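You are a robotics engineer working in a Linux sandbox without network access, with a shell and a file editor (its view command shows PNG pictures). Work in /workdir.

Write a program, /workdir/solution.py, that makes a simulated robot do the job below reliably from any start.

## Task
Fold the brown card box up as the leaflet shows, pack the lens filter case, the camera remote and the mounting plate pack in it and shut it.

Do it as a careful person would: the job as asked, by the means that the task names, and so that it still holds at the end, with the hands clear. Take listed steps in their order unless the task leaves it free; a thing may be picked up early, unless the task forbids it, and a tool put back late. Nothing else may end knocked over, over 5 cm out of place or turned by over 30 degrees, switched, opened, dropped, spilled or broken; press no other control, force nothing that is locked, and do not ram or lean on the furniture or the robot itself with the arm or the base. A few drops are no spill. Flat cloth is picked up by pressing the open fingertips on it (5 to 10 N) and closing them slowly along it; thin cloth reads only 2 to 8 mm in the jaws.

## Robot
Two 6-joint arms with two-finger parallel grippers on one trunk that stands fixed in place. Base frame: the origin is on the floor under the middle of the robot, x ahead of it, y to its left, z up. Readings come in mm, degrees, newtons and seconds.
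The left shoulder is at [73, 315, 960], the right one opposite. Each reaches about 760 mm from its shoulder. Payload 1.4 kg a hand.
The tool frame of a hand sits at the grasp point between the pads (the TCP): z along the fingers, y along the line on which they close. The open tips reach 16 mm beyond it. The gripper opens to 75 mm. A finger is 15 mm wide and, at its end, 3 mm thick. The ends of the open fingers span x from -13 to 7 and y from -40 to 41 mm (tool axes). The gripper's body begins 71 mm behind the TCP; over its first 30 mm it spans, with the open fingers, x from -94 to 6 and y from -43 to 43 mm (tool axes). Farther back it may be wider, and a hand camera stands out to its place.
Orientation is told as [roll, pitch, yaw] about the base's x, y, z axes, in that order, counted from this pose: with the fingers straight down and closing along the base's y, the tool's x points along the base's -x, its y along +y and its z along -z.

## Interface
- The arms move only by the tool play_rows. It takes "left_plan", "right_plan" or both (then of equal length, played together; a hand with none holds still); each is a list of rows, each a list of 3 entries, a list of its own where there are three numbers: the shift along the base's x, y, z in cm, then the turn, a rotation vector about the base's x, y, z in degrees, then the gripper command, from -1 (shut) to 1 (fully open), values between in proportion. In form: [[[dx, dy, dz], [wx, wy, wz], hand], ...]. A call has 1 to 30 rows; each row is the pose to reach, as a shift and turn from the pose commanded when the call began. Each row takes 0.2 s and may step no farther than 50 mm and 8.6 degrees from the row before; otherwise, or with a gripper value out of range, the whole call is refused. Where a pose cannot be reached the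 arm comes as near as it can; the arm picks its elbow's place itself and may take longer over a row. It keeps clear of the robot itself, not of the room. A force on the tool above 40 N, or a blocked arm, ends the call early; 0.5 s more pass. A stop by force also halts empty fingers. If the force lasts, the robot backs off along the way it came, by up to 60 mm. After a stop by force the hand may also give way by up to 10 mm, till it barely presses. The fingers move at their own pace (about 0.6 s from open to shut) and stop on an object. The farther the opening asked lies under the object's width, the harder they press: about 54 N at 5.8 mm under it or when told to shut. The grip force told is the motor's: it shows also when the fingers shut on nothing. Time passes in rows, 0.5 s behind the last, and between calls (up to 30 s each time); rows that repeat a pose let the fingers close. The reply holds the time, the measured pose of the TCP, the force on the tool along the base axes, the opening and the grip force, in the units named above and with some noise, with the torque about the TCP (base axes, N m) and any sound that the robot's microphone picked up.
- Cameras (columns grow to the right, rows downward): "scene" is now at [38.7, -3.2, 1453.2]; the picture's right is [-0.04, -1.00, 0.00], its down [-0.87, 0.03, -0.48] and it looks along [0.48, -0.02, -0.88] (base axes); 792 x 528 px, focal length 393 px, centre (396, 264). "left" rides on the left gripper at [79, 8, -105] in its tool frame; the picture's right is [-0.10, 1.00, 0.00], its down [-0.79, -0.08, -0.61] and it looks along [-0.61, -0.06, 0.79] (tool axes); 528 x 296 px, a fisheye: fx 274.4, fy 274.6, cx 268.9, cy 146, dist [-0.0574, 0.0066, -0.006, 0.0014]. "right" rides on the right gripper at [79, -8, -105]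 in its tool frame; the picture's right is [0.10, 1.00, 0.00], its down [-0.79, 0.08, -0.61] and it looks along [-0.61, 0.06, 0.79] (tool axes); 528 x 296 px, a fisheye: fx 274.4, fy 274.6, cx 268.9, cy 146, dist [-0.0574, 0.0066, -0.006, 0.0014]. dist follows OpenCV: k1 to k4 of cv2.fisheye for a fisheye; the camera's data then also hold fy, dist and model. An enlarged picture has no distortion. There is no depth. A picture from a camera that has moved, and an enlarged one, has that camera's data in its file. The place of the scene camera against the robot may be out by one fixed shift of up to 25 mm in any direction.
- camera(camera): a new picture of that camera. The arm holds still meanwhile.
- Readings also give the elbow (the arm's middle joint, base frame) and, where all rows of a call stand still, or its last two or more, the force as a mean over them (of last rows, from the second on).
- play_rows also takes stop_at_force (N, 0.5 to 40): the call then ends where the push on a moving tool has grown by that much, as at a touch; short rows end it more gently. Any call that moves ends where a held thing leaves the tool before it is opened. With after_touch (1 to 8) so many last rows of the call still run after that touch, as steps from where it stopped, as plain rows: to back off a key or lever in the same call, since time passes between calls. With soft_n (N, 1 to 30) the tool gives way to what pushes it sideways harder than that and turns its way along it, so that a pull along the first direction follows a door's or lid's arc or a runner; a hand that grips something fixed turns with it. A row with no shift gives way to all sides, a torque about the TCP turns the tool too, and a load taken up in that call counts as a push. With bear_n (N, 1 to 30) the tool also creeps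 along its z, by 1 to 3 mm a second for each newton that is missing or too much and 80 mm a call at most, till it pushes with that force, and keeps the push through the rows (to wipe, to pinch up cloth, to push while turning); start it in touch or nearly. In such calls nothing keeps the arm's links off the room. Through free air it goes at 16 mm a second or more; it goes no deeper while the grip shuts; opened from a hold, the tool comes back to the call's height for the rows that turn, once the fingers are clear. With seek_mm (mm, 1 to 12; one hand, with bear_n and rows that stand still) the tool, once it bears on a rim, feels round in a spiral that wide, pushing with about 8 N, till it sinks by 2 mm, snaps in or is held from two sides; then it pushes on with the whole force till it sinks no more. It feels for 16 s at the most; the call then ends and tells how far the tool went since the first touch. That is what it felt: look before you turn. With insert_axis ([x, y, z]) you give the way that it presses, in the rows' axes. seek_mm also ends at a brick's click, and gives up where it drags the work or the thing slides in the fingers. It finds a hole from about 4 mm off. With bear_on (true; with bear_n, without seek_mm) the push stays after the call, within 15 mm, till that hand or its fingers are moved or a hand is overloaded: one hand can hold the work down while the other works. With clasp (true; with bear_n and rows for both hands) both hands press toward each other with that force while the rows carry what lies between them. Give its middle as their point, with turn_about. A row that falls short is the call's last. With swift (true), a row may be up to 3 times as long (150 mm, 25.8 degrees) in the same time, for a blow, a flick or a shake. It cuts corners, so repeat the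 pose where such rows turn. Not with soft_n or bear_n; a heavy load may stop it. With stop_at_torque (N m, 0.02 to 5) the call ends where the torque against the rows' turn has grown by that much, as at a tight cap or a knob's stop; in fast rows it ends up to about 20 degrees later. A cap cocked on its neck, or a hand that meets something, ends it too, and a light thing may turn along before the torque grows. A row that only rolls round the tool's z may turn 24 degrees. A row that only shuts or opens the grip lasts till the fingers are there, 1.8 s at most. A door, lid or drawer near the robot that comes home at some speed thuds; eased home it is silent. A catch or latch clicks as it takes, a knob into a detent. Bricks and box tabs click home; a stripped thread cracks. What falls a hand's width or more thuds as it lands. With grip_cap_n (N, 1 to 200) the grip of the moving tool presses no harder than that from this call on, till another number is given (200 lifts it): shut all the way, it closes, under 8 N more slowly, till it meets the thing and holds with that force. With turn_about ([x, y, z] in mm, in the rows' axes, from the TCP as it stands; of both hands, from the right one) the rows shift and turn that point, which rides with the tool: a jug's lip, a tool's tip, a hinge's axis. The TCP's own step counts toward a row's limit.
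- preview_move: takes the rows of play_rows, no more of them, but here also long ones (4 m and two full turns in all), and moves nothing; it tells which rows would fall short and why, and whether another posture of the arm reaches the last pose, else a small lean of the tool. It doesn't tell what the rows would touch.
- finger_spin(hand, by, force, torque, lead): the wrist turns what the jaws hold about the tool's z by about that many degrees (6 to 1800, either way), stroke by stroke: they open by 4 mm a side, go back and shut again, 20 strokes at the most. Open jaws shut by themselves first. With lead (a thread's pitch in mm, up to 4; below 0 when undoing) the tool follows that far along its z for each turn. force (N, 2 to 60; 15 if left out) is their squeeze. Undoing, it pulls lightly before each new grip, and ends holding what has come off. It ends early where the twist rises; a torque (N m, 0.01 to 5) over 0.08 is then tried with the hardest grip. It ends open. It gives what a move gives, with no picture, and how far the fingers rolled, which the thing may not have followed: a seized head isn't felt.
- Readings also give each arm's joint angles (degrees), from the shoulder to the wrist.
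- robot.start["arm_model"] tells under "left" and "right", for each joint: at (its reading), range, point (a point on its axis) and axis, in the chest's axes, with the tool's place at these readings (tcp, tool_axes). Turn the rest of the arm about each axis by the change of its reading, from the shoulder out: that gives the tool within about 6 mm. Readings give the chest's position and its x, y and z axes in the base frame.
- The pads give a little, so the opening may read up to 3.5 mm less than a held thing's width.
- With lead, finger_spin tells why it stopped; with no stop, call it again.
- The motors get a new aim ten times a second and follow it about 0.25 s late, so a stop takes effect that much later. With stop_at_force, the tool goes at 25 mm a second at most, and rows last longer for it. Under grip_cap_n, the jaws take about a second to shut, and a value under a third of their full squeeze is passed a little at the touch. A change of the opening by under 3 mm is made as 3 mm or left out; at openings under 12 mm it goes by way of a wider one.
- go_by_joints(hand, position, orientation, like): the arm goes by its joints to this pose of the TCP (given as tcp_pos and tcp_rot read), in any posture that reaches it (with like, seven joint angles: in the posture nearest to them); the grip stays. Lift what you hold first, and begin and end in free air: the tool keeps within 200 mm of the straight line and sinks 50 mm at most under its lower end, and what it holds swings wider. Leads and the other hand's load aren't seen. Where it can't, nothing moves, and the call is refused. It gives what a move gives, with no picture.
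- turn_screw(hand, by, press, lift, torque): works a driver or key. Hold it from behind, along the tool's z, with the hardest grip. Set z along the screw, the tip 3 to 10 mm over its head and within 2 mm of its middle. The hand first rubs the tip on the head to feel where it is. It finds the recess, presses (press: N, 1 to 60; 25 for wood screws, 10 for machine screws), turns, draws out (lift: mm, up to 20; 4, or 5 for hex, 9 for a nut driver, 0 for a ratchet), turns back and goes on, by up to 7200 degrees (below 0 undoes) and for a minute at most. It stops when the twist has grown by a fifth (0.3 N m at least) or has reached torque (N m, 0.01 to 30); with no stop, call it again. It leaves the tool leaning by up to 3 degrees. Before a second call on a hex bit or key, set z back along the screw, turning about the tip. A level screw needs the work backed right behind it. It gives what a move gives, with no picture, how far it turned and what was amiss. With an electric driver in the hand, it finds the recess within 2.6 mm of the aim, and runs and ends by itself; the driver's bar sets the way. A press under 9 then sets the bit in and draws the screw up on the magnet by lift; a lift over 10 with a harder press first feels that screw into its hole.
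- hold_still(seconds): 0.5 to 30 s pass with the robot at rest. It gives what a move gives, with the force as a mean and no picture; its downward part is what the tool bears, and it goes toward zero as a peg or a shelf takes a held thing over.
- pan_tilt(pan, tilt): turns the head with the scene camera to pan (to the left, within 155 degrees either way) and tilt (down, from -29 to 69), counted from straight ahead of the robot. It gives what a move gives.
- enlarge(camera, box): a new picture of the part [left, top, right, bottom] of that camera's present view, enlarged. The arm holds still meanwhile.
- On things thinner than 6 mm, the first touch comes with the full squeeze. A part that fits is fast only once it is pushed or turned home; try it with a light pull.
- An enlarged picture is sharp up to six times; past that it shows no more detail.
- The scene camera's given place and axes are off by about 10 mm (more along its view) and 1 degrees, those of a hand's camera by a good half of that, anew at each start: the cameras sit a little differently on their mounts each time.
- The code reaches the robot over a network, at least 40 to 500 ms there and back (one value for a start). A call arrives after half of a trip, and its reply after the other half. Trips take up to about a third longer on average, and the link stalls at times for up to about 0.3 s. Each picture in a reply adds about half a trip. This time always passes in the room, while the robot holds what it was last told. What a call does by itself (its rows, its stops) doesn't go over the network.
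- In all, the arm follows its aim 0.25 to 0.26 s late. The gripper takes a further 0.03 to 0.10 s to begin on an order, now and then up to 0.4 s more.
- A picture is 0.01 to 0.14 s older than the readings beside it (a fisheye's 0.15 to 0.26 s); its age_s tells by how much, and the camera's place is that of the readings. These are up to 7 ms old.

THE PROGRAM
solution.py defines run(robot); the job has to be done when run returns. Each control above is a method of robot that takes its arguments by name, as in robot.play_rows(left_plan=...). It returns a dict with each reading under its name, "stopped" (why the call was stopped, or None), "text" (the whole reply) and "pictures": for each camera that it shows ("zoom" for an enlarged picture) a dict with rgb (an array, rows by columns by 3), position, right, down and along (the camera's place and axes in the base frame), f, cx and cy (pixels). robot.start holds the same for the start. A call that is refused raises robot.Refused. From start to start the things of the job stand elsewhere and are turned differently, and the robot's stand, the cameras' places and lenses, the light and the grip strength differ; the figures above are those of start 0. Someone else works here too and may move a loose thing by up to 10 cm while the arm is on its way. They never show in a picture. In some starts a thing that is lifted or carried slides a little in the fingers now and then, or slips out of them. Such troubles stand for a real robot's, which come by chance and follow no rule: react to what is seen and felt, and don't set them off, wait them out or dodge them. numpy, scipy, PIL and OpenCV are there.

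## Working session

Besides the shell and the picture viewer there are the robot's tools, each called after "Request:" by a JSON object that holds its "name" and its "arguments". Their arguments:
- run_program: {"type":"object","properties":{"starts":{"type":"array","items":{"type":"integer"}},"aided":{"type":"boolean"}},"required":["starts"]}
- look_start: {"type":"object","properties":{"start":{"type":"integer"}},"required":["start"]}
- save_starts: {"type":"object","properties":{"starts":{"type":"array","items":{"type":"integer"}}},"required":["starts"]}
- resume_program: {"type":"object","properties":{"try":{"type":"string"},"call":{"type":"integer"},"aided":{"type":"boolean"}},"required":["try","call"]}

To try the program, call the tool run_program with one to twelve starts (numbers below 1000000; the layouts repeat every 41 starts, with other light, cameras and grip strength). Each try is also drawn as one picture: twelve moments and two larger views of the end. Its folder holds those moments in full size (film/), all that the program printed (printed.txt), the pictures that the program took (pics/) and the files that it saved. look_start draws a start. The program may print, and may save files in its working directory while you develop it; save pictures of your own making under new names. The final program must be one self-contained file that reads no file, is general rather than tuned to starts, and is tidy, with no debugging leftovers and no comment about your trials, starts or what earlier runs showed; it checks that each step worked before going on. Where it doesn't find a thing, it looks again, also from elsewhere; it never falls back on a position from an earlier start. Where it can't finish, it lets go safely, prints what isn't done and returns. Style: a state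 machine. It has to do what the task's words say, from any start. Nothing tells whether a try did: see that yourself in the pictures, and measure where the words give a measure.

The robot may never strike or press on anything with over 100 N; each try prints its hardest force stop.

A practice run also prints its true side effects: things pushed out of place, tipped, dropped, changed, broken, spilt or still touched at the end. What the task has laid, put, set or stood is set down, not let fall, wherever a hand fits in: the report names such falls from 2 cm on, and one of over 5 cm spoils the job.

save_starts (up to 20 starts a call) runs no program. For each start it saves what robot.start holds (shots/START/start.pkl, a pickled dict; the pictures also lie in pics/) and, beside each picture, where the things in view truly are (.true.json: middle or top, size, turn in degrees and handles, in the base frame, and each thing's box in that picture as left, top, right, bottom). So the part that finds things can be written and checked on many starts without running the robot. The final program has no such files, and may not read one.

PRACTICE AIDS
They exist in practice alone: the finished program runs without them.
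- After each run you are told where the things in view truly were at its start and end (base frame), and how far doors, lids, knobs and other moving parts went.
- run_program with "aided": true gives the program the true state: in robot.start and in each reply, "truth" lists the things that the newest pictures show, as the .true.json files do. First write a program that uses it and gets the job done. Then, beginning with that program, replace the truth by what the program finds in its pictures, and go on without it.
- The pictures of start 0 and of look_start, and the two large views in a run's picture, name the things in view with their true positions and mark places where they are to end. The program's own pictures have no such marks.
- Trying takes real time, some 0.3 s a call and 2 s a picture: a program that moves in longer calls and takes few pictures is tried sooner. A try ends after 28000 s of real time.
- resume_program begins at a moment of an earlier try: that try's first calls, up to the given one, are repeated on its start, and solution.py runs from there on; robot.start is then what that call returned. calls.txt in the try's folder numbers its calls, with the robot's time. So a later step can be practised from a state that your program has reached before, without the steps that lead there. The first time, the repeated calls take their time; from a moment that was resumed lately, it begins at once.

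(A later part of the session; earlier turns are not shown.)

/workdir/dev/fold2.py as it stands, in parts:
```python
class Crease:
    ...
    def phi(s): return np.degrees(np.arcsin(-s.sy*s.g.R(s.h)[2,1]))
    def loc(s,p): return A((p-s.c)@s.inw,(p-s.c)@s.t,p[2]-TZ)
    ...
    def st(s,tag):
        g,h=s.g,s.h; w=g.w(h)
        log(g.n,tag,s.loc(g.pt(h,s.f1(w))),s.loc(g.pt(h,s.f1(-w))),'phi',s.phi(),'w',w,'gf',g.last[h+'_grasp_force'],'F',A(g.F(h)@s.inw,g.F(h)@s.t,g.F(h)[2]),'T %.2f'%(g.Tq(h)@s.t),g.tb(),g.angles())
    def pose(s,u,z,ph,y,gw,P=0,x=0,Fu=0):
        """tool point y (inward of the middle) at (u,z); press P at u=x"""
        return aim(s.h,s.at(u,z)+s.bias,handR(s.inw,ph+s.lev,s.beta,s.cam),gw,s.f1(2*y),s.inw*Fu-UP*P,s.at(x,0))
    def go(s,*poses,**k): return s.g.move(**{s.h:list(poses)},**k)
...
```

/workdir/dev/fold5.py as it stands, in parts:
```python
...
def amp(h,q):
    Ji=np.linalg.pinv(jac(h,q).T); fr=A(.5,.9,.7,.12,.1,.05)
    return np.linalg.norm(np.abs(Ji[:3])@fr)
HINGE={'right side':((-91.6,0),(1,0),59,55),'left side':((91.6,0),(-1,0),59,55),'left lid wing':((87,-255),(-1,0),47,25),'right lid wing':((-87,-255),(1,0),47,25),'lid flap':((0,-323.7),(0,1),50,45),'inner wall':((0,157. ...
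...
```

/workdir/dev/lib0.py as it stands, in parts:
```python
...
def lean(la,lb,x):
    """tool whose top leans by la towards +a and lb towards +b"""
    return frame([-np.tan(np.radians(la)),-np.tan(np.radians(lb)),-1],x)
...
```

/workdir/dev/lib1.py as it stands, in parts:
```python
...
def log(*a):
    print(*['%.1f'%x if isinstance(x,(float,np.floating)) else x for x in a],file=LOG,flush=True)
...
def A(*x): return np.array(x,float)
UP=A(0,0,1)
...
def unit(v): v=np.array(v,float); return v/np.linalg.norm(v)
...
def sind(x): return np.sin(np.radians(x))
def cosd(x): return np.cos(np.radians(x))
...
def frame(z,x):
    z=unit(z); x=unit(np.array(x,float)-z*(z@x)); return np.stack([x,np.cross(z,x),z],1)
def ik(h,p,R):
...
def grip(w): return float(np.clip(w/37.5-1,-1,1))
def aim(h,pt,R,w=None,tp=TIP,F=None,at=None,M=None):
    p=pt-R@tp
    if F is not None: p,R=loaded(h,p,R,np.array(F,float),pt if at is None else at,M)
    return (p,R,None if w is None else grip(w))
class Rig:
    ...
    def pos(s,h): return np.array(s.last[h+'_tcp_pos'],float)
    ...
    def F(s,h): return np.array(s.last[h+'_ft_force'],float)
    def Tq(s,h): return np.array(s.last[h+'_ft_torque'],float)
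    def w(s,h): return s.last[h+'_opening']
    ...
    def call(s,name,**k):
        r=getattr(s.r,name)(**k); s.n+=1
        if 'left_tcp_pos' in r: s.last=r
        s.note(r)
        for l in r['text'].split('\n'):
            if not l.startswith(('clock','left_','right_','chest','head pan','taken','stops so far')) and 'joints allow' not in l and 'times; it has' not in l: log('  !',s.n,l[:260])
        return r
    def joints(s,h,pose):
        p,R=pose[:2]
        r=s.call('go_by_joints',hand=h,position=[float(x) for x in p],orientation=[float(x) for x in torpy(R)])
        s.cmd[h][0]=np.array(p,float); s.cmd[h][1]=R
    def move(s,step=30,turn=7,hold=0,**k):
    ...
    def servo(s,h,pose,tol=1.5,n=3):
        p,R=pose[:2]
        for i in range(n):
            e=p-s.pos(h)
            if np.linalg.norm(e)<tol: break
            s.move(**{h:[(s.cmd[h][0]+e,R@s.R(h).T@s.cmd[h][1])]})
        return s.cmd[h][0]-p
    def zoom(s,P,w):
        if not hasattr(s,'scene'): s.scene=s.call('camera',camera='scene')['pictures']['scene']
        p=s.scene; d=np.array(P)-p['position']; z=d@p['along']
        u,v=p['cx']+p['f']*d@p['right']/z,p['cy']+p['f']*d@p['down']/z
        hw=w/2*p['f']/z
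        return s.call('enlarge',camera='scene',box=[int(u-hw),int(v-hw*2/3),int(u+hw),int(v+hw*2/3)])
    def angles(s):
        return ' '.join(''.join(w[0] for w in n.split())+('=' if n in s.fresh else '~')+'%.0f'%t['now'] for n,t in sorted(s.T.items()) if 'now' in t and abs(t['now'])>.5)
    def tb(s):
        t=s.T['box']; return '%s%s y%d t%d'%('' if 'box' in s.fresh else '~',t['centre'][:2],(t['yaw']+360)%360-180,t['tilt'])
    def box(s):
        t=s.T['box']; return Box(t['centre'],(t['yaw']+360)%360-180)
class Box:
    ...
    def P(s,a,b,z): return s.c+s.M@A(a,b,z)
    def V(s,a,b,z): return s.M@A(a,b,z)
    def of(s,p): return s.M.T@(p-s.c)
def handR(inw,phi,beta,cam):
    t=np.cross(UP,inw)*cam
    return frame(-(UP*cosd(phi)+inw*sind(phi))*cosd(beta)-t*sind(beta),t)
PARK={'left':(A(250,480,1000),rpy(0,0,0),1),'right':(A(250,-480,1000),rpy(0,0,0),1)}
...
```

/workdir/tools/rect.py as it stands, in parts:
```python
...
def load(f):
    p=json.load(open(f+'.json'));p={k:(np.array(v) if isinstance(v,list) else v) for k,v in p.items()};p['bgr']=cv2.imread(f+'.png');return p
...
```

View /workdir/view/leaf.png

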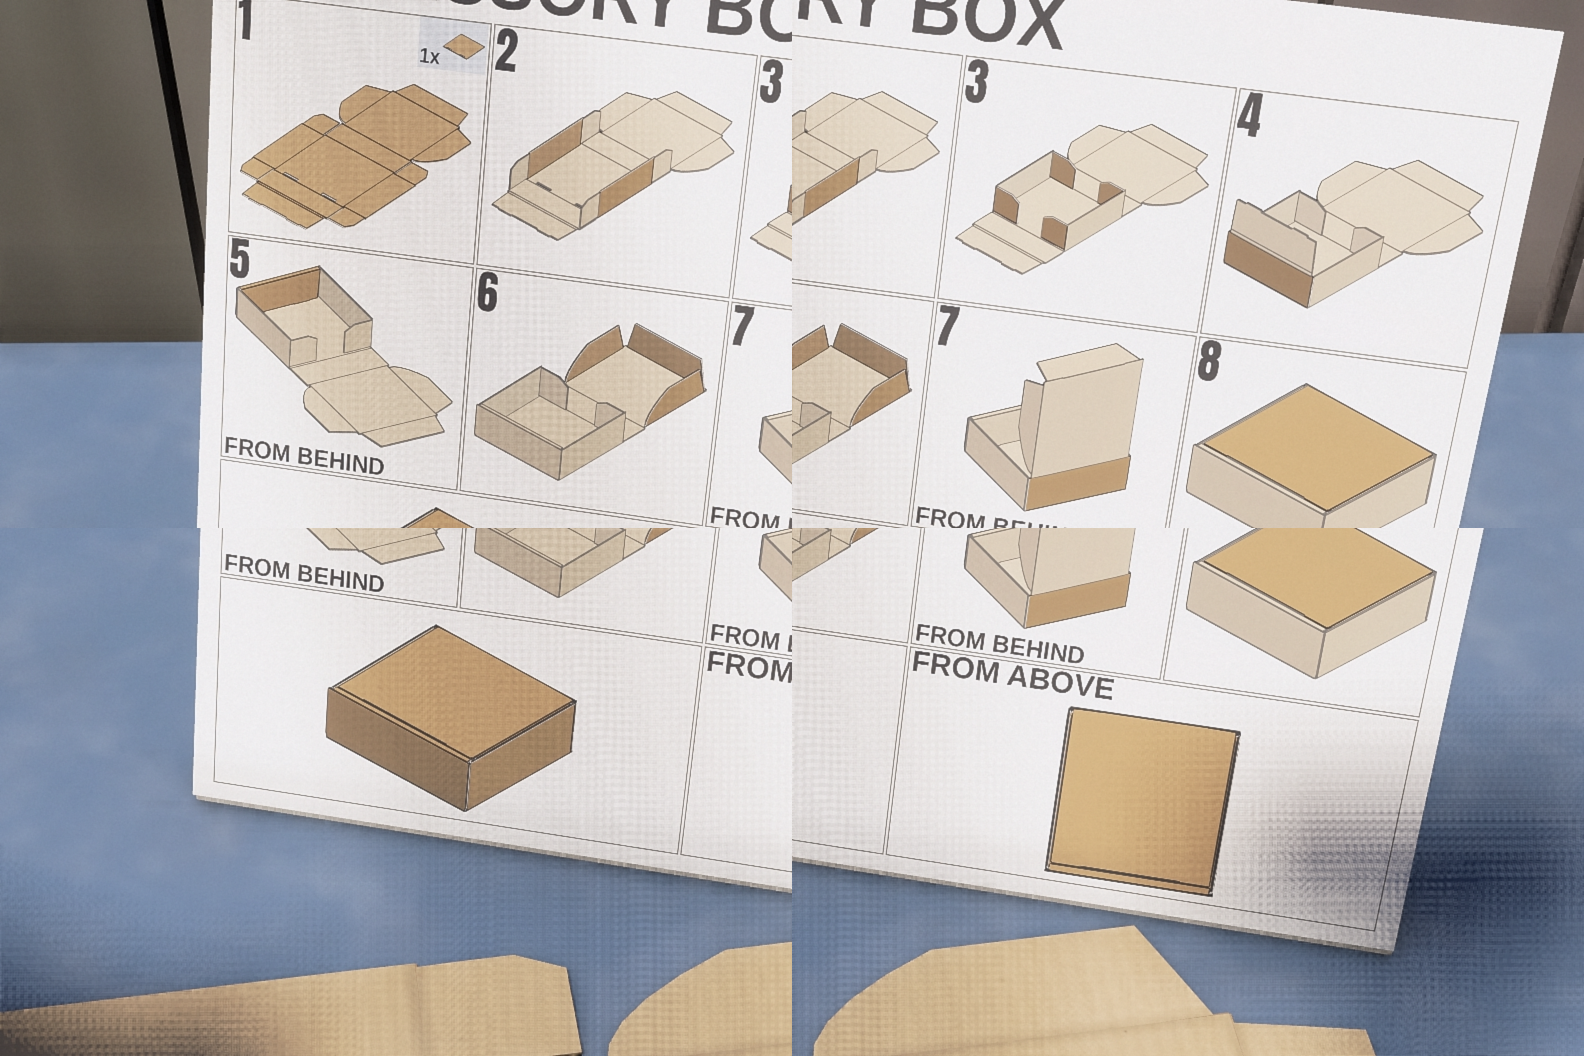

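View /workdir/start0/pics/000_scene.png

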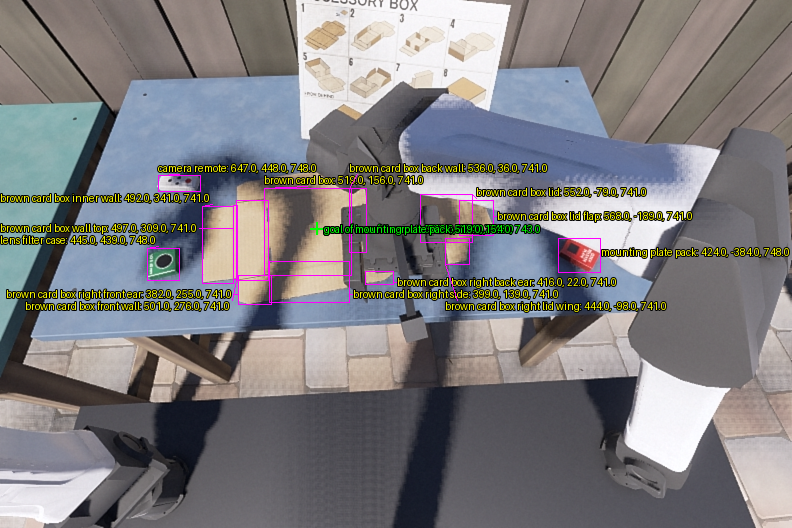

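```bash
cd /workdir && cat dev/e12.py; tail -5 runs/030_start14/calls.txt; tail -32 runs/030_start14/log.txt | cut -c1-170; cat tools/mont.py; python3 - <<'E'
import json
t=json.load(open('shots/14/pics/000_scene.true.json'))
print(t if isinstance(t,dict) and len(str(t))<800 else str(t)[:1200])
E
```

```text
def run(robot):
    g=Rig(robot); g.call('camera',camera='scene'); g.T.setdefault('left side',{'now':20})
    try:
        for name in('right side','left side'):
            C=crease(g,name); raise_(C,g.T[name]['now']); deep(crease(g,name),g.T[name]['now'])
        g.joints('left',PARK['left']); g.call('camera',camera='scene')
    except robot.Refused as e: log('REFUSED',e)
    print(g.angles())
153 204.4 s hold_still
154 207.9 s play_rows
155 208.0 s camera
156 209.5 s go_by_joints
157 209.7 s camera
right side left 1 1 0 9.0 19.6
5 down [7.4 1.1 4.4] [-67.4   1.1   4.8] phi 0.3 w 74.8 gf 0.1 F [-1.3  0.4  9.2] T -0.26 [377.0, 147.0] y12 t0 iw=18 ls=20 rs=19 wt=1
6 pinch [-0.5  0.5  4. ] [-57.2   0.5   4.4] phi 0.5 w 56.7 gf 1.8 F [-2.4 -0.7 10.7] T -0.32 [378.0, 147.0] y12 t0 iw=18 ls=20 rs=19 wt=1
7 half [-12.3  -1.4  22.1] [-33.6  -1.1  29.9] phi 20.2 w 22.7 gf 0.1 F [ 0.7 -0.5  0.2] T -0.02 [381.0, 147.0] y12 t0 iw=18 ls=20 rs=20 wt=1
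8 top [30.2 -5.  18.5] [27.9 -4.9 19.9] phi 29.7 w 2.7 gf 0.0 F [-0.5  0.8  0.2] T -0.01 [381.0, 147.0] y12 t0 iw=18 ls=20 rs=20 wt=1
9 open [51.   0.  11.8] [-8.3  1.  48.9] phi 32.0 w 69.9 gf 0.0 F [ 0.7  0.1 -0.1] T -0.01 [381.0, 147.0] y12 t0 iw=18 ls=20 rs=20 wt=1
11 free [40.2  2.3 95.4] [-29.4   2.5 101.9] phi 5.3 w 69.9 gf 0.1 F [ 1.2 -0.7 -0.1] T 0.07 [381.0, 147.0] y12 t0 iw=18 ls=20 rs=20 wt=1
right side left 1 1 0 9.0 18.8
15 down [9.2 1.  3.3] [-65.4   0.9   8.6] phi 4.1 w 74.8 gf 0.0 F [-2.4  0.5 15.1] T -0.53 [381.0, 147.0] y12 t0 iw=18 ls=20 rs=20 wt=1
16 rolled [ 4.7  6.9 -0.4] [-39.8   5.9  35.8] phi 39.1 w 57.3 gf 6.1 F [-6.2 -0.1 15.3] T -0.39 [382.0, 146.0] y12 t0 fw=1 iw=18 ls=20 rs=54 wt=1
17 closed [ 4.5  6.7 -0.4] [-38.6   5.8  33.4] phi 38.1 w 54.8 gf 15.5 F [-1.  -0.2 20.3] T -0.24 [385.0, 146.0] y12 t0 fw=1 iw=18 ls=20 rs=48 wt=1
18 held [ 4.6  6.7 -0.2] [-38.5   5.8  33.4] phi 38.0 w 54.6 gf 15.7 F [-1.6 -1.5 20. ] T -0.26 [386.0, 146.0] y12 t0 fw=1 iw=18 ls=20 rs=48 wt=1
20 free [47.5  1.7 96.1] [-27.5   1.8  96.5] phi 0.3 w 75.0 gf 0.0 F [ 2.8 -1.2 -0.9] T 0.03 [386.0, 146.0] y12 t0 fw=1 iw=18 ls=20 rs=23 wt=1
left side left -1 -1 0 10.8 33.0
  ! 24 stopped in row 1 (left hand): the force on the tool passed its limit at 40 N (the readings are from after the stop); the commanded pose is now the measured one
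24 down [11.   0.   3.2] [-63.8   0.3   2.6] phi -0.4 w 74.8 gf 0.1 F [ 0.3 -0.6  0.6] T 0.00 [386.0, 146.0] y12 t0 fw=1 iw=18 ls=20 rs=23 wt=1
25 pinch [3.5 1.2 1.6] [-54.3   1.3   1.7] phi 0.1 w 57.8 gf 0.1 F [-1.4  0.8  8.2] T -0.31 [385.0, 146.0] y12 t0 iw=18 ls=21 rs=23
26 half [-6.3  3.7 23.3] [-33.8   3.5  33.2] phi 19.9 w 29.2 gf 10.0 F [-1.2  1.6  8.4] T -0.40 [382.0, 144.0] y12 t0 iw=18 ls=57 rs=23
27 top [27.8  0.  24.1] [25.8  0.  25.2] phi 30.7 w 2.3 gf 24.6 F [ 1.2 -1.6  4.9] T -0.07 [373.0, 144.0] y12 t0 iw=18 ls=119 rs=23
28 open [55.3 -2.7  8.2] [-4.6 -2.5 44.2] phi 31.0 w 69.9 gf 0.1 F [-0.1 -0.1 -0.4] T -0.01 [353.0, 136.0] y15 t0 iw=18 ls=60 rs=23
30 free [42.3 -0.6 92.5] [-27.3  -0.7  98.8] phi 5.2 w 69.9 gf 0.0 F [ 3.5 -2.3  0.1] T 0.05 [353.0, 136.0] y15 t0 iw=18 ls=60 rs=23
left side left -1 -1 0 9.3 37.0
34 down [40.3 -0.7  1.3] [-34.6  -0.7   5.8] phi 3.4 w 75.0 gf 0.0 F [-1.4  0.4 13.7] T -0.58 [353.0, 136.0] y15 t0 iw=18 ls=60 rs=23
35 rolled [43.2  1.1  4.7] [ 0.3  1.1 33.9] phi 34.2 w 51.9 gf 0.0 F [ 5.   0.2 27.8] T -0.72 [354.0, 136.0] y15 t0 iw=18 ls=104 rs=23
36 closed [46.7  0.9  3.8] [24.3  0.9 19.4] phi 35.0 w 27.3 gf 0.6 F [-0.7 -0.6 20. ] T -0.12 [354.0, 136.0] y15 t0 iw=18 ls=134 rs=23
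37 held [44.   1.5  4. ] [23.9  1.5 18.2] phi 35.3 w 24.6 gf 3.1 F [-0.9 -0.5 19. ] T 0.09 [354.0, 136.0] y15 t0 iw=18 lbe=-4 lfe=-4 ls=136 rs=23
39 free [50.2 -0.6 97.9] [-24.8  -0.5  98.3] phi 0.3 w 75.0 gf 0.0 F [ 1.4 -0.9 -1.4] T 0.02 [352.0, 136.0] y16 t0 iw=18 lbe=-1 lfe=-1 ls=80 rs=23
import cv2,numpy as np,glob,sys,os
# usage: mont.py rundir pattern cols width [indices]
d=sys.argv[1]
if d=='last': d=sorted(glob.glob('runs/*'))[-1]
elif not os.path.isdir(d): d=sorted(glob.glob(f'runs/{d}*'))[-1]
fs=sorted(glob.glob(f'{d}/{sys.argv[2]}'),key=lambda f:os.path.basename(f))
cols=int(sys.argv[3]);w=int(sys.argv[4])
if len(sys.argv)>5: fs=eval('fs[%s]'%sys.argv[5]) if ':' in sys.argv[5] else [fs[int(i)] for i in sys.argv[5].split(',')]
ims=[]
for f in fs:
    im=cv2.imread(f)
    if not ims: h=int(w*im.shape[0]/im.shape[1])
    im=cv2.resize(im,(w,h),interpolation=cv2.INTER_AREA);cv2.putText(im,os.path.basename(f)[:-4],(4,16),0,.5,(0,0,255),2);ims.append(im)
while len(ims)%cols: ims.append(ims[0]*0)
cv2.imwrite('view/a.png',np.vstack([np.hstack(ims[i:i+cols]) for i in range(0,len(ims),cols)]));print(d,len(fs))
{'time_s': 0.0, 'things': [{'name': 'brown card box', 'centre': [355.0, 134.0, 741.0], 'size': [183.0, 183.0, 3.0], 'yaw': -170.0, 'tilt': 0, 'foot_top_z': [740.0, 743.0], 'box': [311, 249, 396, 331]}, {'name': 'lens filter case', 'centre': [676.0, 185.0, 748.0], 'size': [54.0, 54.0, 16.0], 'yaw': 150.0, 'tilt': 0, 'foot_top_z': [740.0, 756.0], 'box': [334, 171, 357, 193]}, {'name': 'brown card box inside', 'top': [356.0, 132.0, 743.0], 'size': [156.0, 146.0], 'yaw': -170.0}, {'name': 'camera remote', 'centre': [378.0, 469.0, 748.0], 'size': [34.0, 82.0, 16.0], 'yaw': -31.0, 'tilt': 0, 'foot_top_z': [740.0, 756.0], 'box': [194, 260, 229, 288]}, {'name': 'mounting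 plate pack', 'centre': [622.0, -454.0, 748.0], 'size': [44.0, 66.0, 16.0], 'yaw': -9.0, 'tilt': 0, 'foot_top_z': [740.0, 756.0]}, {'name': 'brown card box right back ear', 'centre': [257.0, -4.0, 741.0], 'handles': [[265.0, -25.0, 741.0]], 'moves': 'turns', 'axis': [-0.98, -0.18, 0.0], 'pivot': [251.0, 25.0, 741.0], 'now': 0.0, 'shut_open': [90.0, 0.0], 'box': [395, 317, 425, 345]}, {'name': 'brown card box front wall', 'centre': [334.0, 253.0, 741.0], 'moves': 'turns', 'axis': [0.98, 0.18, 0.0], 'pivot': [339.0, 224.0, 74
```

```bash
cd /workdir && cat > dev/fold7.py <<'E'
def reach(h,poses):
    m=1e9;a=0
    for p,R in poses:
        q,mm=ik(h,p,R); m=min(m,mm)
        if m<0: return m,99
        a=max(a,amp(h,q))
    return m,a
def crease(g,name,hands=('left','right'),keys=None,park=True):
    """keys: (phi,u,z) of the point between the tips"""
    pt,inw,L,span=HINGE[name]; B=g.box(); inw=B.V(*inw,0); t=np.cross(UP,inw); o=[]
    keys=keys or((-4,-30,0),(18,-26,10),(38,-23,18))
    for h in hands:
        for k in(-1,-.5,0,.5,1):
            c=B.P(*pt,0)+t*span*k
            for cam in(1,-1):
                for beta in(0,10,-10,20,-20,30,-30):
                    m,a=reach(h,[(c+inw*u+UP*z-16*handR(inw,phi,beta,cam)[:,2],handR(inw,phi,beta,cam)) for phi,u,z in keys])
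                    if m>=3: o.append((abs(beta)*.15+a+max(0,20-m)*.3+abs(k),h,k,cam,beta,a,m))
    if not o: return None
    _,h,k,cam,beta,a,m=min(o); log(name,h,k,cam,beta,a,m)
    other='left' if h=='right' else 'right'
    if park and np.linalg.norm(g.pos(other)-PARK[other][0])>40: g.joints(other,PARK[other])
    return Crease(g,h,B.P(*pt,0)+t*span*k,inw,L,beta,cam,name)
def grasp(s,th0):
    g=s.g; L=s.L; w=min(75,L*cosd(th0)+20); s.lev=0; s.bias=A(0,0,0)
    z=0 if th0<35 else L*sind(th0)-28; h=L*sind(th0)-z+1
    c=-L*cosd(th0)-13+w/2 if th0<75 else 0
    g.joints(s.h,s.pose(c,90,0,0,w))
    s.go(s.pose(c,z+15,0,0,w),hold=1,grip_cap_n=200)
    s.bias=g.servo(s.h,s.pose(c,z+15,0,0,w),n=1)
    s.go(s.pose(c,z+1.5,0,0,w,2,c),s.pose(c,z+1.5,0,0,w,6,c),step=12); s.st('down')
    ze=L-h-4
    s.go((None,None,grip(max(0,h/np.tan(np.radians(th0+15))))),*[s.pose(c*(1-f*f),z+1.5+(ze-z)*f,0,0,0,6,c*(1-f)) for f in(.1,.3,.55,.8,1)],hold=1); s.st('shut')
    return g.w(s.h)<8 and g.w(s.h)>1
def hinge(s):
    g=s.g; u,t,z=s.loc(g.pt(s.h)); ph=s.phi(); r=(z-1.5)/cosd(ph)
    return u-r*sind(ph),r
def roll(s,u0,r,ph,P=6,M=.3,w=0): return s.pose(u0+r*sind(ph),1.5+r*cosd(ph),ph,0,w,P,u0+M*1000/P if P else 0)
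def over(s,ph1,hold):
    g=s.g; u0,r=hinge(s); s.bias=A(0,0,0)
    s.go(*[roll(s,u0,r,ph) for ph in np.linspace(0,ph1,7)[1:]],hold=1); s.st('top')
    if hold: g.call('hold_still',seconds=hold)
    s.go(*[roll(s,u0,r,ph,2,0) for ph in np.linspace(ph1,ph1*.6-37,5)[1:]]); s.st('back')
    ph=s.phi()
    s.go((None,None,grip(30)),roll(s,u0,r+50,ph,0,w=30)); g.call('camera',camera=s.h); s.st('free')
def side(g,name,hold):
    for ph1 in(50,45,40,35):
        C=crease(g,name,keys=((0,-25,0),(0,0,38),(ph1,38*sind(ph1),38*cosd(ph1))))
        if C and abs(C.beta)<=20: break
    log('ph1',ph1)
    if grasp(C,g.T[name]['now']): over(C,ph1,hold)
E
cat > tools/mk <<'E'
#!/bin/bash
cd /workdir; cat dev/lib1.py dev/fold2.py dev/fold4.py dev/fold5.py dev/fold6.py dev/fold7.py "$@" > solution.py; python3 -m py_compile solution.py
E
cat > dev/e13.py <<'E'
def run(robot):
    g=Rig(robot); g.call('camera',camera='scene'); g.T.setdefault('left side',{'now':20})
    try:
        side(g,'right side',8); side(g,'left side',25)
        g.joints('left',PARK['left']); g.call('camera',camera='scene')
    except robot.Refused as e: log('REFUSED',e)
    print(g.angles())
E
tools/mk dev/e13.py
```

```text
(no output)
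```

Request:
{"name": "resume_program", "arguments": {"try": "029_start14", "call": 116, "aided": true}}

```text
start 14: the program ran to its end; ended at 210 s after 23 calls; force stops 0; side effects: none; picture: runs/031_start14/film.png
truly, at the start (base frame, mm): brown card box middle [355.0, 134.0, 741.0], turned -170.0 degrees; lens filter case middle [676.0, 185.0, 748.0], turned 150.0 degrees; brown card box inside top [356.0, 132.0, 743.0], turned -170.0 degrees; camera remote middle [378.0, 469.0, 748.0], turned -31.0 degrees; mounting plate pack middle [622.0, -454.0, 748.0], turned -9.0 degrees; brown card box right back ear middle [257.0, -4.0, 741.0], turned to 0.0 degrees (shut 90.0, open 0.0); brown card box front wall middle [334.0, 253.0, 741.0], turned to -0.0 degrees (shut 90.0, open 0.0); brown card box right lid wing middle [290.0, -123.0, 741.0], turned to 0.0 degrees (shut 90.0, open 0.0); brown card box wall top middle [328.0, 285.0, 741.0], turned to -0.0 degrees (shut 90.0, open 0.0); brown card box back wall middle [377.0, 14.0, 741.0], turned to -0.0 degrees (shut 90.0, open 0.0); brown card box inner wall middle [322.0, 317.0, 741.0], turned to -0.0 degrees (shut 90.0, open 0.0); brown card box right front ear middle [215.0, 228.0, 741.0], turned to -0.0 degrees (shut 90.0, open 0.0); brown card box lid middle [397.0, -100.0, 741.0], turned to 0.0 degrees (shut 90.0, open 0.0); brown card box left front ear middle [453.0, 271.0, 741.0], turned to -0.0 degrees (shut 90.0, open 0.0); brown card box right side middle [236.0, 112.0, 741.0], turned to 0.0 degrees (shut 90.0, open 0.0); brown card box left side middle [474.0, 155.0, 741.0], turned to 0.0 degrees (shut 90.0, open 0.0)
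truly, at the end (base frame, mm): brown card box middle [397.0, 144.0, 742.0], turned -168.0 degrees; lens filter case middle [676.0, 185.0, 748.0], turned 150.0 degrees; brown card box inside top [397.0, 142.0, 743.0], turned -168.0 degrees; camera remote middle [378.0, 469.0, 748.0], turned -31.0 degrees; mounting plate pack middle [622.0, -454.0, 748.0], turned -9.0 degrees; brown card box inner wall middle [358.0, 325.0, 751.0], turned to 17.5 degrees (shut 90.0, open 0.0); brown card box right front ear middle [277.0, 238.0, 770.0], turned to -1.1 degrees (shut 90.0, open 0.0); brown card box wall top middle [365.0, 294.0, 742.0], turned to 0.3 degrees (shut 90.0, open 0.0); brown card box front wall middle [372.0, 262.0, 742.0], turned to 0.4 degrees (shut 90.0, open 0.0); brown card box left front ear middle [466.0, 279.0, 771.0], turned to -0.9 degrees (shut 90.0, open 0.0); brown card box right side middle [302.0, 123.0, 771.0], turned to 79.4 degrees (shut 90.0, open 0.0); brown card box lid flap middle [470.0, -197.0, 742.0], turned to 0.1 degrees (shut 90.0, open 0.0); brown card box right lid wing middle [340.0, -115.0, 742.0], turned to 0.2 degrees (shut 90.0, open 0.0)
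truly, parts that move: brown card box right back ear turns from 90 (shut) to 0 (open) degrees: 0 at the start, -2.1 to 0 on the way, -1.2 at the end; brown card box front wall turns from 90 (shut) to 0 (open) degrees: -0 at the start, -0.1 to 0.8 on the way, 0.4 at the end; brown card box right lid wing turns from 90 (shut) to 0 (open) degrees: 0 at the start, 0 to 0.3 on the way, 0.2 at the end; brown card box wall top turns from 90 (shut) to 0 (open) degrees: -0 at the start, -0 to 0.9 on the way, 0.3 at the end; brown card box back wall turns from 90 (shut) to 0 (open) degrees: -0 at the start, -0.7 to 0.1 on the way, -0.2 at the end; brown card box inner wall turns from 90 (shut) to 0 (open) degrees: -0 at the start, -0 to 17.8 on the way, 17.5 at the end; brown card box right front ear turns from 90 (shut) to 0 (open) degrees: -0 at the start, -2.1 to -0 on the way, -1.1 at the end; brown card box lid turns from 90 (shut) to 0 (open) degrees: 0 at the start, 0 to 0 on the way, -0 at the end
iw=18 lbe~-1 lfe=-1 ls~83 rbe~-1 rfe=-1 rs=79
```

```bash
cd /workdir && tools/L
```

```text
runs/031_start14
right side left -0.5 1 30 9.3 18.4
right side left 0 1 20 9.2 17.2
ph1 45
5 down [4.1 2.2 6.4] [-70.4   1.8   6.5] phi 0.1 w 74.5 gf 0.1 F [-3.1  2.6 18.7] T -0.56 [377.0, 147.0] y12 t0 iw=18 ls=20 rs=19 wt=1
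6 shut [11.1 -7.9 45.4] [ 9.  -7.9 45.3] phi -2.5 w 2.1 gf 52.5 F [-1.3  1.4 13.2] T -0.13 [391.0, 140.0] y12 t0 fw=1 iw=18 ls=20 rs=88 wt=1
7 top [41.3 -1.1 26.6] [39.8 -1.1 28. ] phi 44.6 w 2.1 gf 53.0 F [-3.   1.4  4.5] T -0.04 [392.0, 141.0] y12 t0 iw=18 ls=20 rbe=-1 rfe=-1 rs=136 wt=1
9 back [ 8.6 -6.1 47.6] [ 6.6 -6.1 47.3] phi -10.1 w 2.1 gf 53.1 F [-1.1  1.2  5. ] T -0.01 [393.0, 144.0] y12 t0 iw=18 ls=20 rbe=-1 rfe=-1 rs=82 wt=1
11 free [ 9.6  1.  93.5] [-19.9   1.2  88.3] phi -10.0 w 30.0 gf 0.0 F [-0.1  0.3 -1.8] T -0.05 [393.0, 144.0] y12 t0 iw=18 ls=20 rbe=-1 rfe=-1 rs=80 wt=1
left side left -1 -1 0 10.1 35.3
ph1 50
15 down [ 8.7 -0.4  1.5] [-65.8  -0.4   1.3] phi -0.2 w 74.5 gf 0.1 F [-1.4  0.8  7.1] T -0.31 [393.0, 144.0] y12 t0 iw=18 ls=20 rbe=-1 rfe=-1 rs=80 wt=1
16 shut [ 1.5  0.8 34.1] [-1.   0.8 34.1] phi 0.0 w 2.5 gf 22.5 F [-2.   1.7  6.9] T -0.18 [391.0, 143.0] y12 t0 fw=1 iw=18 ls=87 rbe=-1 rfe=-1 rs=80
17 top [26.1  1.5 26.4] [24.5  1.4 28.4] phi 50.8 w 2.5 gf 22.5 F [3.3 0.1 9.4] T -0.22 [397.0, 144.0] y12 t0 iw=18 lbe=-3 lfe=-3 ls=138 rbe=-1 rfe=-1 rs=79
19 back [-6.2 -0.4 34.7] [-8.7 -0.4 34.5] phi -5.5 w 2.5 gf 22.5 F [ 3.7 -1.5 -0.1] T 0.06 [398.0, 144.0] y12 t0 bw=-1 iw=18 lbe=-1 lfe=-1 ls=83 rbe=-1 rfe=-1 rs=79
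21 free [ 8.5 -0.3 81.5] [-21.7  -0.1  78.4] phi -5.9 w 30.4 gf 0.0 F [ 0.4 -1.2 -0.4] T 0.01 [397.0, 144.0] y12 t0 iw=18 lbe=-1 lfe=-1 ls=83 rbe=-1 rfe=-1 rs=79
```

```bash
cd /workdir && cat >> dev/fold7.py <<'E'
def hold(g,h,a,b,P=10,lean=(0,0),F=(0,0),z=3):
    """press shut fingers on the blank at (a,b); lean: where the body leans to, box axes, degrees"""
    B=g.box(); pt=B.P(a,b,z); o=[]
    zt=unit(-UP-B.V(np.tan(np.radians(lean[0])),np.tan(np.radians(lean[1])),0))
    for yaw in range(0,360,15):
        R=frame(zt,B.V(cosd(yaw),sind(yaw),0)); m,am=reach(h,[(pt-16*zt,R)])
        if m>3: o.append((am+max(0,20-m)*.3+3*abs(sind(yaw)),yaw,R))
    _,yaw,R=min(o,key=lambda x:x[0])
    g.joints(h,aim(h,pt+UP*90,R,0))
    g.move(**{h:[aim(h,pt+UP*15,R,0)]},hold=1)
    g.move(**{h:[aim(h,pt,R,0,F=-UP*2),aim(h,pt,R,0,F=-UP*P+B.V(*F,0))]},step=12)
    log('hold',h,yaw,B.of(g.pt(h)),g.F(h))
    return pt,R
def unhold(g,h,H):
    pt,R=H; g.move(**{h:[aim(h,pt+UP*10,R,0),aim(h,pt+UP*110,R,0)]},step=20)
def ear(g,h,sa,sb,peak=135,wait=5):
    B=g.box(); nm=('left' if sa>0 else 'right'); th=g.T[nm+' side']['now']; nm+=(' front ear' if sb>0 else ' back ear')
    e=B.V(sa*cosd(th),0,sind(th)); n=B.V(-sa*sind(th),0,cosd(th)); o=B.P(sa*91.6,sb*88.4,1.5); d0=B.V(0,sb,0)
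    def pose(psi,up,cam,w=None,P=0):
        d=d0*cosd(psi)+n*sind(psi); return aim(h,o+e*up+d*35,frame(-e,d*cam),w,F=-UP*P)
    p0=g.T[nm]['now'] if nm in g.T else 0
    best=max((reach(h,[pose(p,u,cam)[:2] for p,u in((p0,90),(p0,35),(peak/2,35),(peak,35),(75,90))])[0],cam) for cam in(1,-1)); cam=best[1]; log(nm,best)
    g.joints(h,pose(p0,95,cam))
    g.move(**{h:[pose(p0,75,cam,36)]},hold=1)
    g.move(**{h:[pose(p0,37,cam,36)]},hold=1)
    g.move(**{h:[pose(p0,37,cam,0)]},hold=1,grip_cap_n=200)
    def st(t): log(g.n,t,B.of(g.pt(h)),'w',g.w(h),'F',B.M.T@g.F(h),'Tz %.2f'%g.Tq(h)[2],g.tb(),g.angles())
    st('grip')
    g.move(**{h:[pose(p,37,cam,0,2) for p in np.linspace(p0,peak,19)[1:]]},turn=8.4,hold=1); st('peak')
    if wait: g.call('hold_still',seconds=wait)
    r=(peak-14)*.64
    g.move(**{h:[pose(p,37,cam,0,0) for p in np.linspace(peak,r,8)[1:]]},turn=8.4); st('back')
    g.move(**{h:[(None,None,grip(24)),pose(r,100,cam,24)]}); st('free')
E
cat > dev/e14.py <<'E'
def run(robot):
    g=Rig(robot); g.call('camera',camera='scene'); g.T.setdefault('left side',{'now':83})
    try:
        H=hold(g,'right',0,-285,10,(0,-15))
        for sa,sb in((1,1),(-1,1),(1,-1),(-1,-1)): ear(g,'left',sa,sb)
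        unhold(g,'right',H)
        g.joints('left',PARK['left']); g.joints('right',PARK['right']); g.call('camera',camera='scene'); g.zoom(g.box().c,450)
    except robot.Refused as e: log('REFUSED',e)
    print(g.angles())
E
tools/mk dev/e14.py; tail -1 runs/031_start14/calls.txt
```

```text
139 210.3 s camera
```

Request:
{"name": "resume_program", "arguments": {"try": "031_start14", "call": 139, "aided": true}}

```text
start 14: the program ran to its end; ended at 253 s after 21 calls; force stops 0; side effects: gear box lid is still touched; picture: runs/032_start14/film.png
truly, at the start (base frame, mm): brown card box middle [355.0, 134.0, 741.0], turned -170.0 degrees; lens filter case middle [676.0, 185.0, 748.0], turned 150.0 degrees; brown card box inside top [356.0, 132.0, 743.0], turned -170.0 degrees; camera remote middle [378.0, 469.0, 748.0], turned -31.0 degrees; mounting plate pack middle [622.0, -454.0, 748.0], turned -9.0 degrees; brown card box right back ear middle [257.0, -4.0, 741.0], turned to 0.0 degrees (shut 90.0, open 0.0); brown card box front wall middle [334.0, 253.0, 741.0], turned to -0.0 degrees (shut 90.0, open 0.0); brown card box right lid wing middle [290.0, -123.0, 741.0], turned to 0.0 degrees (shut 90.0, open 0.0); brown card box wall top middle [328.0, 285.0, 741.0], turned to -0.0 degrees (shut 90.0, open 0.0); brown card box back wall middle [377.0, 14.0, 741.0], turned to -0.0 degrees (shut 90.0, open 0.0); brown card box inner wall middle [322.0, 317.0, 741.0], turned to -0.0 degrees (shut 90.0, open 0.0); brown card box right front ear middle [215.0, 228.0, 741.0], turned to -0.0 degrees (shut 90.0, open 0.0); brown card box lid middle [397.0, -100.0, 741.0], turned to 0.0 degrees (shut 90.0, open 0.0); brown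 card box left front ear middle [453.0, 271.0, 741.0], turned to -0.0 degrees (shut 90.0, open 0.0); brown card box right side middle [236.0, 112.0, 741.0], turned to 0.0 degrees (shut 90.0, open 0.0); brown card box left side middle [474.0, 155.0, 741.0], turned to 0.0 degrees (shut 90.0, open 0.0)
truly, at the end (base frame, mm): brown card box middle [397.0, 144.0, 742.0], turned -168.0 degrees; lens filter case middle [676.0, 185.0, 748.0], turned 150.0 degrees; brown card box inside top [397.0, 142.0, 744.0], turned -168.0 degrees; camera remote middle [378.0, 469.0, 748.0], turned -31.0 degrees; mounting plate pack middle [622.0, -454.0, 748.0], turned -9.0 degrees; brown card box lid flap middle [470.0, -197.0, 742.0], turned to 0.2 degrees (shut 90.0, open 0.0); brown card box lid middle [446.0, -88.0, 741.0], turned to 1.0 degrees (shut 90.0, open 0.0); brown card box right front ear middle [310.0, 222.0, 775.0], turned to 77.4 degrees (shut 90.0, open 0.0); brown card box right lid wing middle [340.0, -115.0, 742.0], turned to 0.2 degrees (shut 90.0, open 0.0); brown card box left lid wing middle [555.0, -69.0, 742.0], turned to 0.1 degrees (shut 90.0, open 0.0); brown card box right side middle [302.0, 124.0, 771.0], turned to 80.3 degrees (shut 90.0, open 0.0); brown card box front wall middle [371.0, 262.0, 742.0], turned to 0.9 degrees (shut 90.0, open 0.0); brown card box wall top middle [364.0, 294.0, 742.0], turned to 0.3 degrees (shut 90.0, open 0.0); brown card box inner wall middle [358.0, 325.0, 751.0], turned to 17.5 degrees (shut 90.0, open 0.0); brown card box left front ear middle [444.0, 250.0, 775.0], turned to 78.2 degrees (shut 90.0, open 0.0); brown card box back wall middle [422.0, 25.0, 742.0], turned to -1.3 degrees (shut 90.0, open 0.0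)
truly, parts that move: brown card box right back ear turns from 90 (shut) to 0 (open) degrees: 0 at the start, -2.1 to 0 on the way, -1.2 at the end; brown card box front wall turns from 90 (shut) to 0 (open) degrees: -0 at the start, -0.1 to 1.2 on the way, 0.9 at the end; brown card box right lid wing turns from 90 (shut) to 0 (open) degrees: 0 at the start, 0 to 0.3 on the way, 0.2 at the end; brown card box wall top turns from 90 (shut) to 0 (open) degrees: -0 at the start, -0 to 0.9 on the way, 0.3 at the end; brown card box back wall turns from 90 (shut) to 0 (open) degrees: -0 at the start, -4.2 to 0.1 on the way, -1.3 at the end; brown card box inner wall turns from 90 (shut) to 0 (open) degrees: -0 at the start, -0 to 17.8 on the way, 17.5 at the end; brown card box right front ear turns from 90 (shut) to 0 (open) degrees: -0 at the start, -2.1 to 133.1 on the way, 77.4 at the end; brown card box lid turns from 90 (shut) to 0 (open) degrees: 0 at the start, 0 to 3 on the way, 1 at the end
bw=-1 fw=1 iw=18 lbe~-1 lfe=78 ls~80 l=1 rbe~-1 rfe=77 rs=80
```

```bash
cd /workdir && tools/L; tail -1 $(ls -d runs/* | tail -1)/calls.txt; python3 tools/mont.py last 'pics/*zoom.png' 1 792
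```

```text
runs/032_start14
hold right 180 [  -2.1 -287.     1.3] [-0.2  0.8  8.6]
left front ear (np.float64(17.219198857841107), 1)
8 grip [ 96.6 123.5  39. ] w 2.1 F [0.3 0.3 0.4] Tz -0.02 [397.0, 144.0] y12 t0 iw=18 lbe~-1 ls=82 rbe~-1 rfe=-1 rs~79
9 peak [72.4 64.  41.1] w 2.1 F [ 4.6 -2.2  2.3] Tz -0.16 [397.0, 144.0] y12 t1 bw=-4 fw=1 iw=18 lbe~-1 lfe=135 ls=80 l=3 rbe~-1 rfe=-1 rs~79
11 back [61.2 95.1 42.8] w 2.1 F [-3.4  0.8  1. ] Tz 0.01 [397.0, 144.0] y12 t1 bw=-3 fw=1 iw=18 lbe~-1 lfe=78 ls=80 l=2 rbe~-1 rfe=-1 rs~79
12 free [ 68.6  95.2 102.2] w 24.1 F [-0.8  0.9 -0.7] Tz -0.02 [397.0, 144.0] y12 t0 bw=-1 fw=1 iw=18 lbe~-1 lfe=78 ls=80 l=1 rbe~-1 rfe=-1 rs~79
right front ear (np.float64(7.470441803112692), -1)
16 grip [-98.3 122.9  38. ] w 2.1 F [0.7 0.3 1. ] Tz 0.03 [397.0, 144.0] y12 t0 bw=-1 fw=1 iw=18 lbe~-1 lfe=78 ls~80 l=1 rbe~-1 rfe=-1 rs=80
17 peak [-74.1  62.2  43.2] w 2.1 F [-0.5 -0.9  1.8] Tz 0.16 [397.0, 144.0] y12 t1 bw=-4 fw=1 iw=18 lbe~-1 lfe=78 ls~80 l=3 rbe~-1 rfe=133 rs=80
19 back [-64.2  95.6  43.2] w 2.1 F [ 0.3 -0.1 -0.3] Tz -0.02 [397.0, 144.0] y12 t0 bw=-1 fw=1 iw=18 lbe~-1 lfe=78 ls~80 l=1 rbe~-1 rfe=78 rs=80
20 free [-78.4  98.3 102.8] w 23.9 F [-1.  1. -1.] Tz -0.04 [397.0, 144.0] y12 t0 bw=-1 fw=1 iw=18 lbe~-1 lfe=78 ls~80 l=1 rbe~-1 rfe=77 rs=80
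left back ear (np.float64(-18.587333944389457), 1)
REFUSED it found no way there; nothing moved
159 253.2 s play_rowsTraceback (most recent call last):
  File "/workdir/tools/mont.py", line 15, in <module>
    cv2.imwrite('view/a.png',np.vstack([np.hstack(ims[i:i+cols]) for i in range(0,len(ims),cols)]));print(d,len(fs))
                             ~~~~~~~~~^^^^^^^^^^^^^^^^^^^^^^^^^^^^^^^^^^^^^^^^^^^^^^^^^^^^^^^^^^^^
    return _nx.concatenate(arrs, 0, dtype=dtype, casting=casting)
           ~~~~~~~~~~~~~~~^^^^^^^^^^^^^^^^^^^^^^^^^^^^^^^^^^^^^^^
ValueError: need at least one array to concatenate
```

View /workdir/view/a.png

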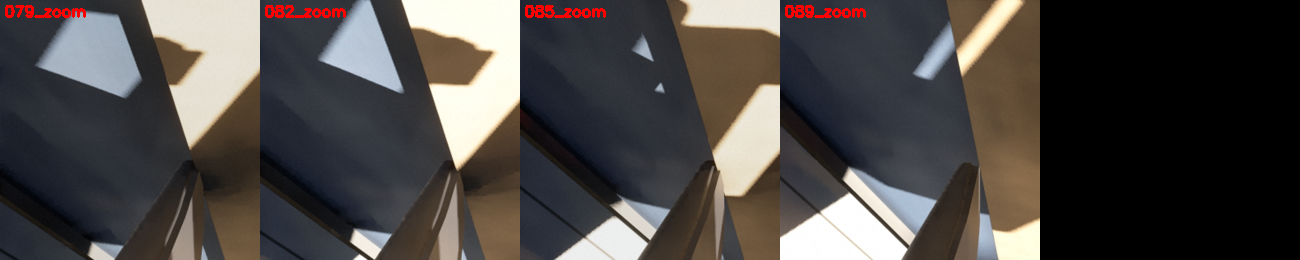

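```bash
cd /workdir && python3 - <<'E'
s=open('dev/fold7.py').read()
s=s.replace("""d=d0*cosd(psi)+n*sind(psi); return aim(h,o+e*up+d*35,frame(-e,d*cam),w,F=-UP*P)""","""d=d0*cosd(psi)+n*sind(psi); return aim(h,o+e*up+d*35,frame(-e*cosd(cam[1])+d*sind(cam[1]),d*cam[0]),w,F=-UP*P)""")
s=s.replace("""best=max((reach(h,[pose(p,u,cam)[:2] for p,u in((p0,90),(p0,35),(peak/2,35),(peak,35),(75,90))])[0],cam) for cam in(1,-1)); cam=best[1]; log(nm,best)""",
"""best=max((min(15,reach(h,[pose(p,u,cam)[:2] for p,u in((p0,95),(p0,35),(peak/2,35),(peak,35),(75,100))])[0])-abs(cam[1])*.3,cam) for cam in[(c,b) for c in(1,-1) for b in(0,10,-10,20,-20)]); cam=best[1]; log(nm,best)""")
s+='''
def carry(g,h,sa,T,b=0):
    B=g.box(); th=g.T[('left' if sa>0 else 'right')+' side']['now']
    def pose(X,up,v,w=None):
        e=X.V(sa*cosd(th),0,sind(th)); d=X.V(0,1,0)
        return aim(h,X.P(sa*91.6,b,1.5)+e*up,frame(-e*cosd(v[1])+d*sind(v[1]),d*v[0]),w)
    best=max((min(15,reach(h,[pose(X,u,v)[:2] for X in(B,T) for u in(35,100)])[0])-abs(v[1])*.3,v) for v in[(c,b) for c in(1,-1) for b in(0,15,-15,30,-30)]); v=best[1]; log('carry',best)
    g.joints(h,pose(B,100,v)); g.move(**{h:[pose(B,75,v,36),pose(B,37,v,36)]},hold=1); g.move(**{h:[pose(B,37,v,0)]},hold=1,grip_cap_n=200)
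    g.move(**{h:[pose(Box(B.c+(T.c-B.c)*f,B.yaw+(T.yaw-B.yaw)*f),37,v,0) for f in np.linspace(0,1,7)[1:]]},step=20,turn=5,hold=1)
    g.move(**{h:[(None,None,grip(30)),pose(T,100,v,30)]}); log('carried',g.tb(),g.angles())
def park(g,*hs):
    for h in hs or PARK:
        if np.linalg.norm(g.pos(h)-PARK[h][0])>30: g.joints(h,PARK[h])
def look(g,w=450):
    park(g); g.call('camera',camera='scene'); g.zoom(g.box().c,w); log('look',g.tb(),g.angles())
'''
open('dev/fold7.py','w').write(s)
E
cat > dev/e14.py <<'E'
def run(robot):
    g=Rig(robot); g.call('camera',camera='scene'); g.T.setdefault('left side',{'now':80}); g.T.setdefault('right side',{'now':80})
    try:
        g.move(right=[(g.pos('right')+UP*110,None)]); look(g)
        carry(g,'left',-1,Box((380,190),12))
        H=hold(g,'right',-30,-290,10,(0,-15))
        for sa,sb in((1,-1),(-1,-1)): ear(g,'left',sa,sb)
        unhold(g,'right',H); look(g)
    except robot.Refused as e: log('REFUSED',e)
    print(g.angles())
E
tools/mk dev/e14.py
cat > tools/R <<'E'
#!/bin/bash
# log of the newest run, last call, montage of its own zooms
cd /workdir; tools/L $1; d=$(ls -d runs/* | tail -1); tail -1 $d/calls.txt; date
E
chmod +x tools/R
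```

```text
(no output)
```

Request:
{"name": "resume_program", "arguments": {"try": "032_start14", "call": 159, "aided": true}}

```text
start 14: the program ran to its end; ended at 271 s after 16 calls; force stops 0; side effects: gear box lid is still touched; picture: runs/033_start14/film.png
truly, at the start (base frame, mm): brown card box middle [355.0, 134.0, 741.0], turned -170.0 degrees; lens filter case middle [676.0, 185.0, 748.0], turned 150.0 degrees; brown card box inside top [356.0, 132.0, 743.0], turned -170.0 degrees; camera remote middle [378.0, 469.0, 748.0], turned -31.0 degrees; mounting plate pack middle [622.0, -454.0, 748.0], turned -9.0 degrees; brown card box right back ear middle [257.0, -4.0, 741.0], turned to 0.0 degrees (shut 90.0, open 0.0); brown card box front wall middle [334.0, 253.0, 741.0], turned to -0.0 degrees (shut 90.0, open 0.0); brown card box right lid wing middle [290.0, -123.0, 741.0], turned to 0.0 degrees (shut 90.0, open 0.0); brown card box wall top middle [328.0, 285.0, 741.0], turned to -0.0 degrees (shut 90.0, open 0.0); brown card box back wall middle [377.0, 14.0, 741.0], turned to -0.0 degrees (shut 90.0, open 0.0); brown card box inner wall middle [322.0, 317.0, 741.0], turned to -0.0 degrees (shut 90.0, open 0.0); brown card box right front ear middle [215.0, 228.0, 741.0], turned to -0.0 degrees (shut 90.0, open 0.0); brown card box lid middle [397.0, -100.0, 741.0], turned to 0.0 degrees (shut 90.0, open 0.0); brown card box left front ear middle [453.0, 271.0, 741.0], turned to -0.0 degrees (shut 90.0, open 0.0); brown card box right side middle [236.0, 112.0, 741.0], turned to 0.0 degrees (shut 90.0, open 0.0); brown card box left side middle [474.0, 155.0, 741.0], turned to 0.0 degrees (shut 90.0,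 open 0.0)
truly, at the end (base frame, mm): brown card box middle [382.0, 188.0, 742.0], turned -168.0 degrees; lens filter case middle [676.0, 185.0, 748.0], turned 150.0 degrees; brown card box inside top [383.0, 186.0, 743.0], turned -168.0 degrees; camera remote middle [378.0, 469.0, 748.0], turned -31.0 degrees; mounting plate pack middle [622.0, -454.0, 748.0], turned -9.0 degrees; brown card box lid flap middle [454.0, -153.0, 742.0], turned to 0.2 degrees (shut 90.0, open 0.0); brown card box lid middle [431.0, -44.0, 741.0], turned to 0.2 degrees (shut 90.0, open 0.0); brown card box right side middle [288.0, 168.0, 771.0], turned to 80.4 degrees (shut 90.0, open 0.0); brown card box right lid wing middle [324.0, -71.0, 742.0], turned to 0.2 degrees (shut 90.0, open 0.0); brown card box right front ear middle [296.0, 267.0, 775.0], turned to 77.4 degrees (shut 90.0, open 0.0); brown card box right back ear middle [312.0, 53.0, 771.0], turned to -1.1 degrees (shut 90.0, open 0.0); brown card box left lid wing middle [540.0, -25.0, 742.0], turned to 0.1 degrees (shut 90.0, open 0.0); brown card box back wall middle [407.0, 69.0, 742.0], turned to -0.3 degrees (shut 90.0, open 0.0); brown card box front wall middle [357.0, 307.0, 742.0], turned to 0.7 degrees (shut 90.0, open 0.0); brown card box wall top middle [351.0, 339.0, 742.0], turned to 0.3 degrees (shut 90.0, open 0.0); brown card box left front ear middle [430.0, 294.0, 776.0], turned to 78.2 degrees (shut 90.0, open 0.0)
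truly, parts that move: brown card box right back ear turns from 90 (shut) to 0 (open) degrees: 0 at the start, -1.2 to 0 on the way, -1.1 at the end; brown card box front wall turns from 90 (shut) to 0 (open) degrees: -0 at the start, -0 to 1.2 on the way, 0.7 at the end; brown card box right lid wing turns from 90 (shut) to 0 (open) degrees: 0 at the start, 0 to 0.2 on the way, 0.2 at the end; brown card box wall top turns from 90 (shut) to 0 (open) degrees: -0 at the start, -0 to 0.3 on the way, 0.3 at the end; brown card box back wall turns from 90 (shut) to 0 (open) degrees: -0 at the start, -4.2 to -0 on the way, -0.3 at the end; brown card box inner wall turns from 90 (shut) to 0 (open) degrees: -0 at the start, -0 to 17.5 on the way, 17.5 at the end; brown card box right front ear turns from 90 (shut) to 0 (open) degrees: -0 at the start, -1.4 to 133.1 on the way, 77.4 at the end; brown card box lid turns from 90 (shut) to 0 (open) degrees: 0 at the start, 0 to 3 on the way, 0.2 at the end
fw=1 iw~18 lbe~-1 lfe=78 ls~80 rbe=-1 rfe=77 rs=80
```

```bash
cd /workdir && tools/R; python3 tools/mont.py last 'pics/*zoom.png' 1 792 -1
```

```text
runs/033_start14
look [397.0, 143.0] y12 t0 bw~-1 fw=1 iw=18 lbe~-1 lfe=78 ls~80 l~1 rbe~-1 rfe=77 rs=80
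carry (15.0, (1, 0))
carried [382.0, 188.0] y12 t0 fw=1 iw=18 lbe=-1 lfe=78 ls=80 l~1 rbe=-1 rfe=77 rs=80
hold right 180 [ -30.5 -292.     2. ] [1.2 2.1 7.6]
left back ear (np.float64(-3.1330968769791525), (1, 0))
REFUSED it found no way there; nothing moved
174 270.9 s play_rows
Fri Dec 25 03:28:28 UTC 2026
runs/033_start14 1
```

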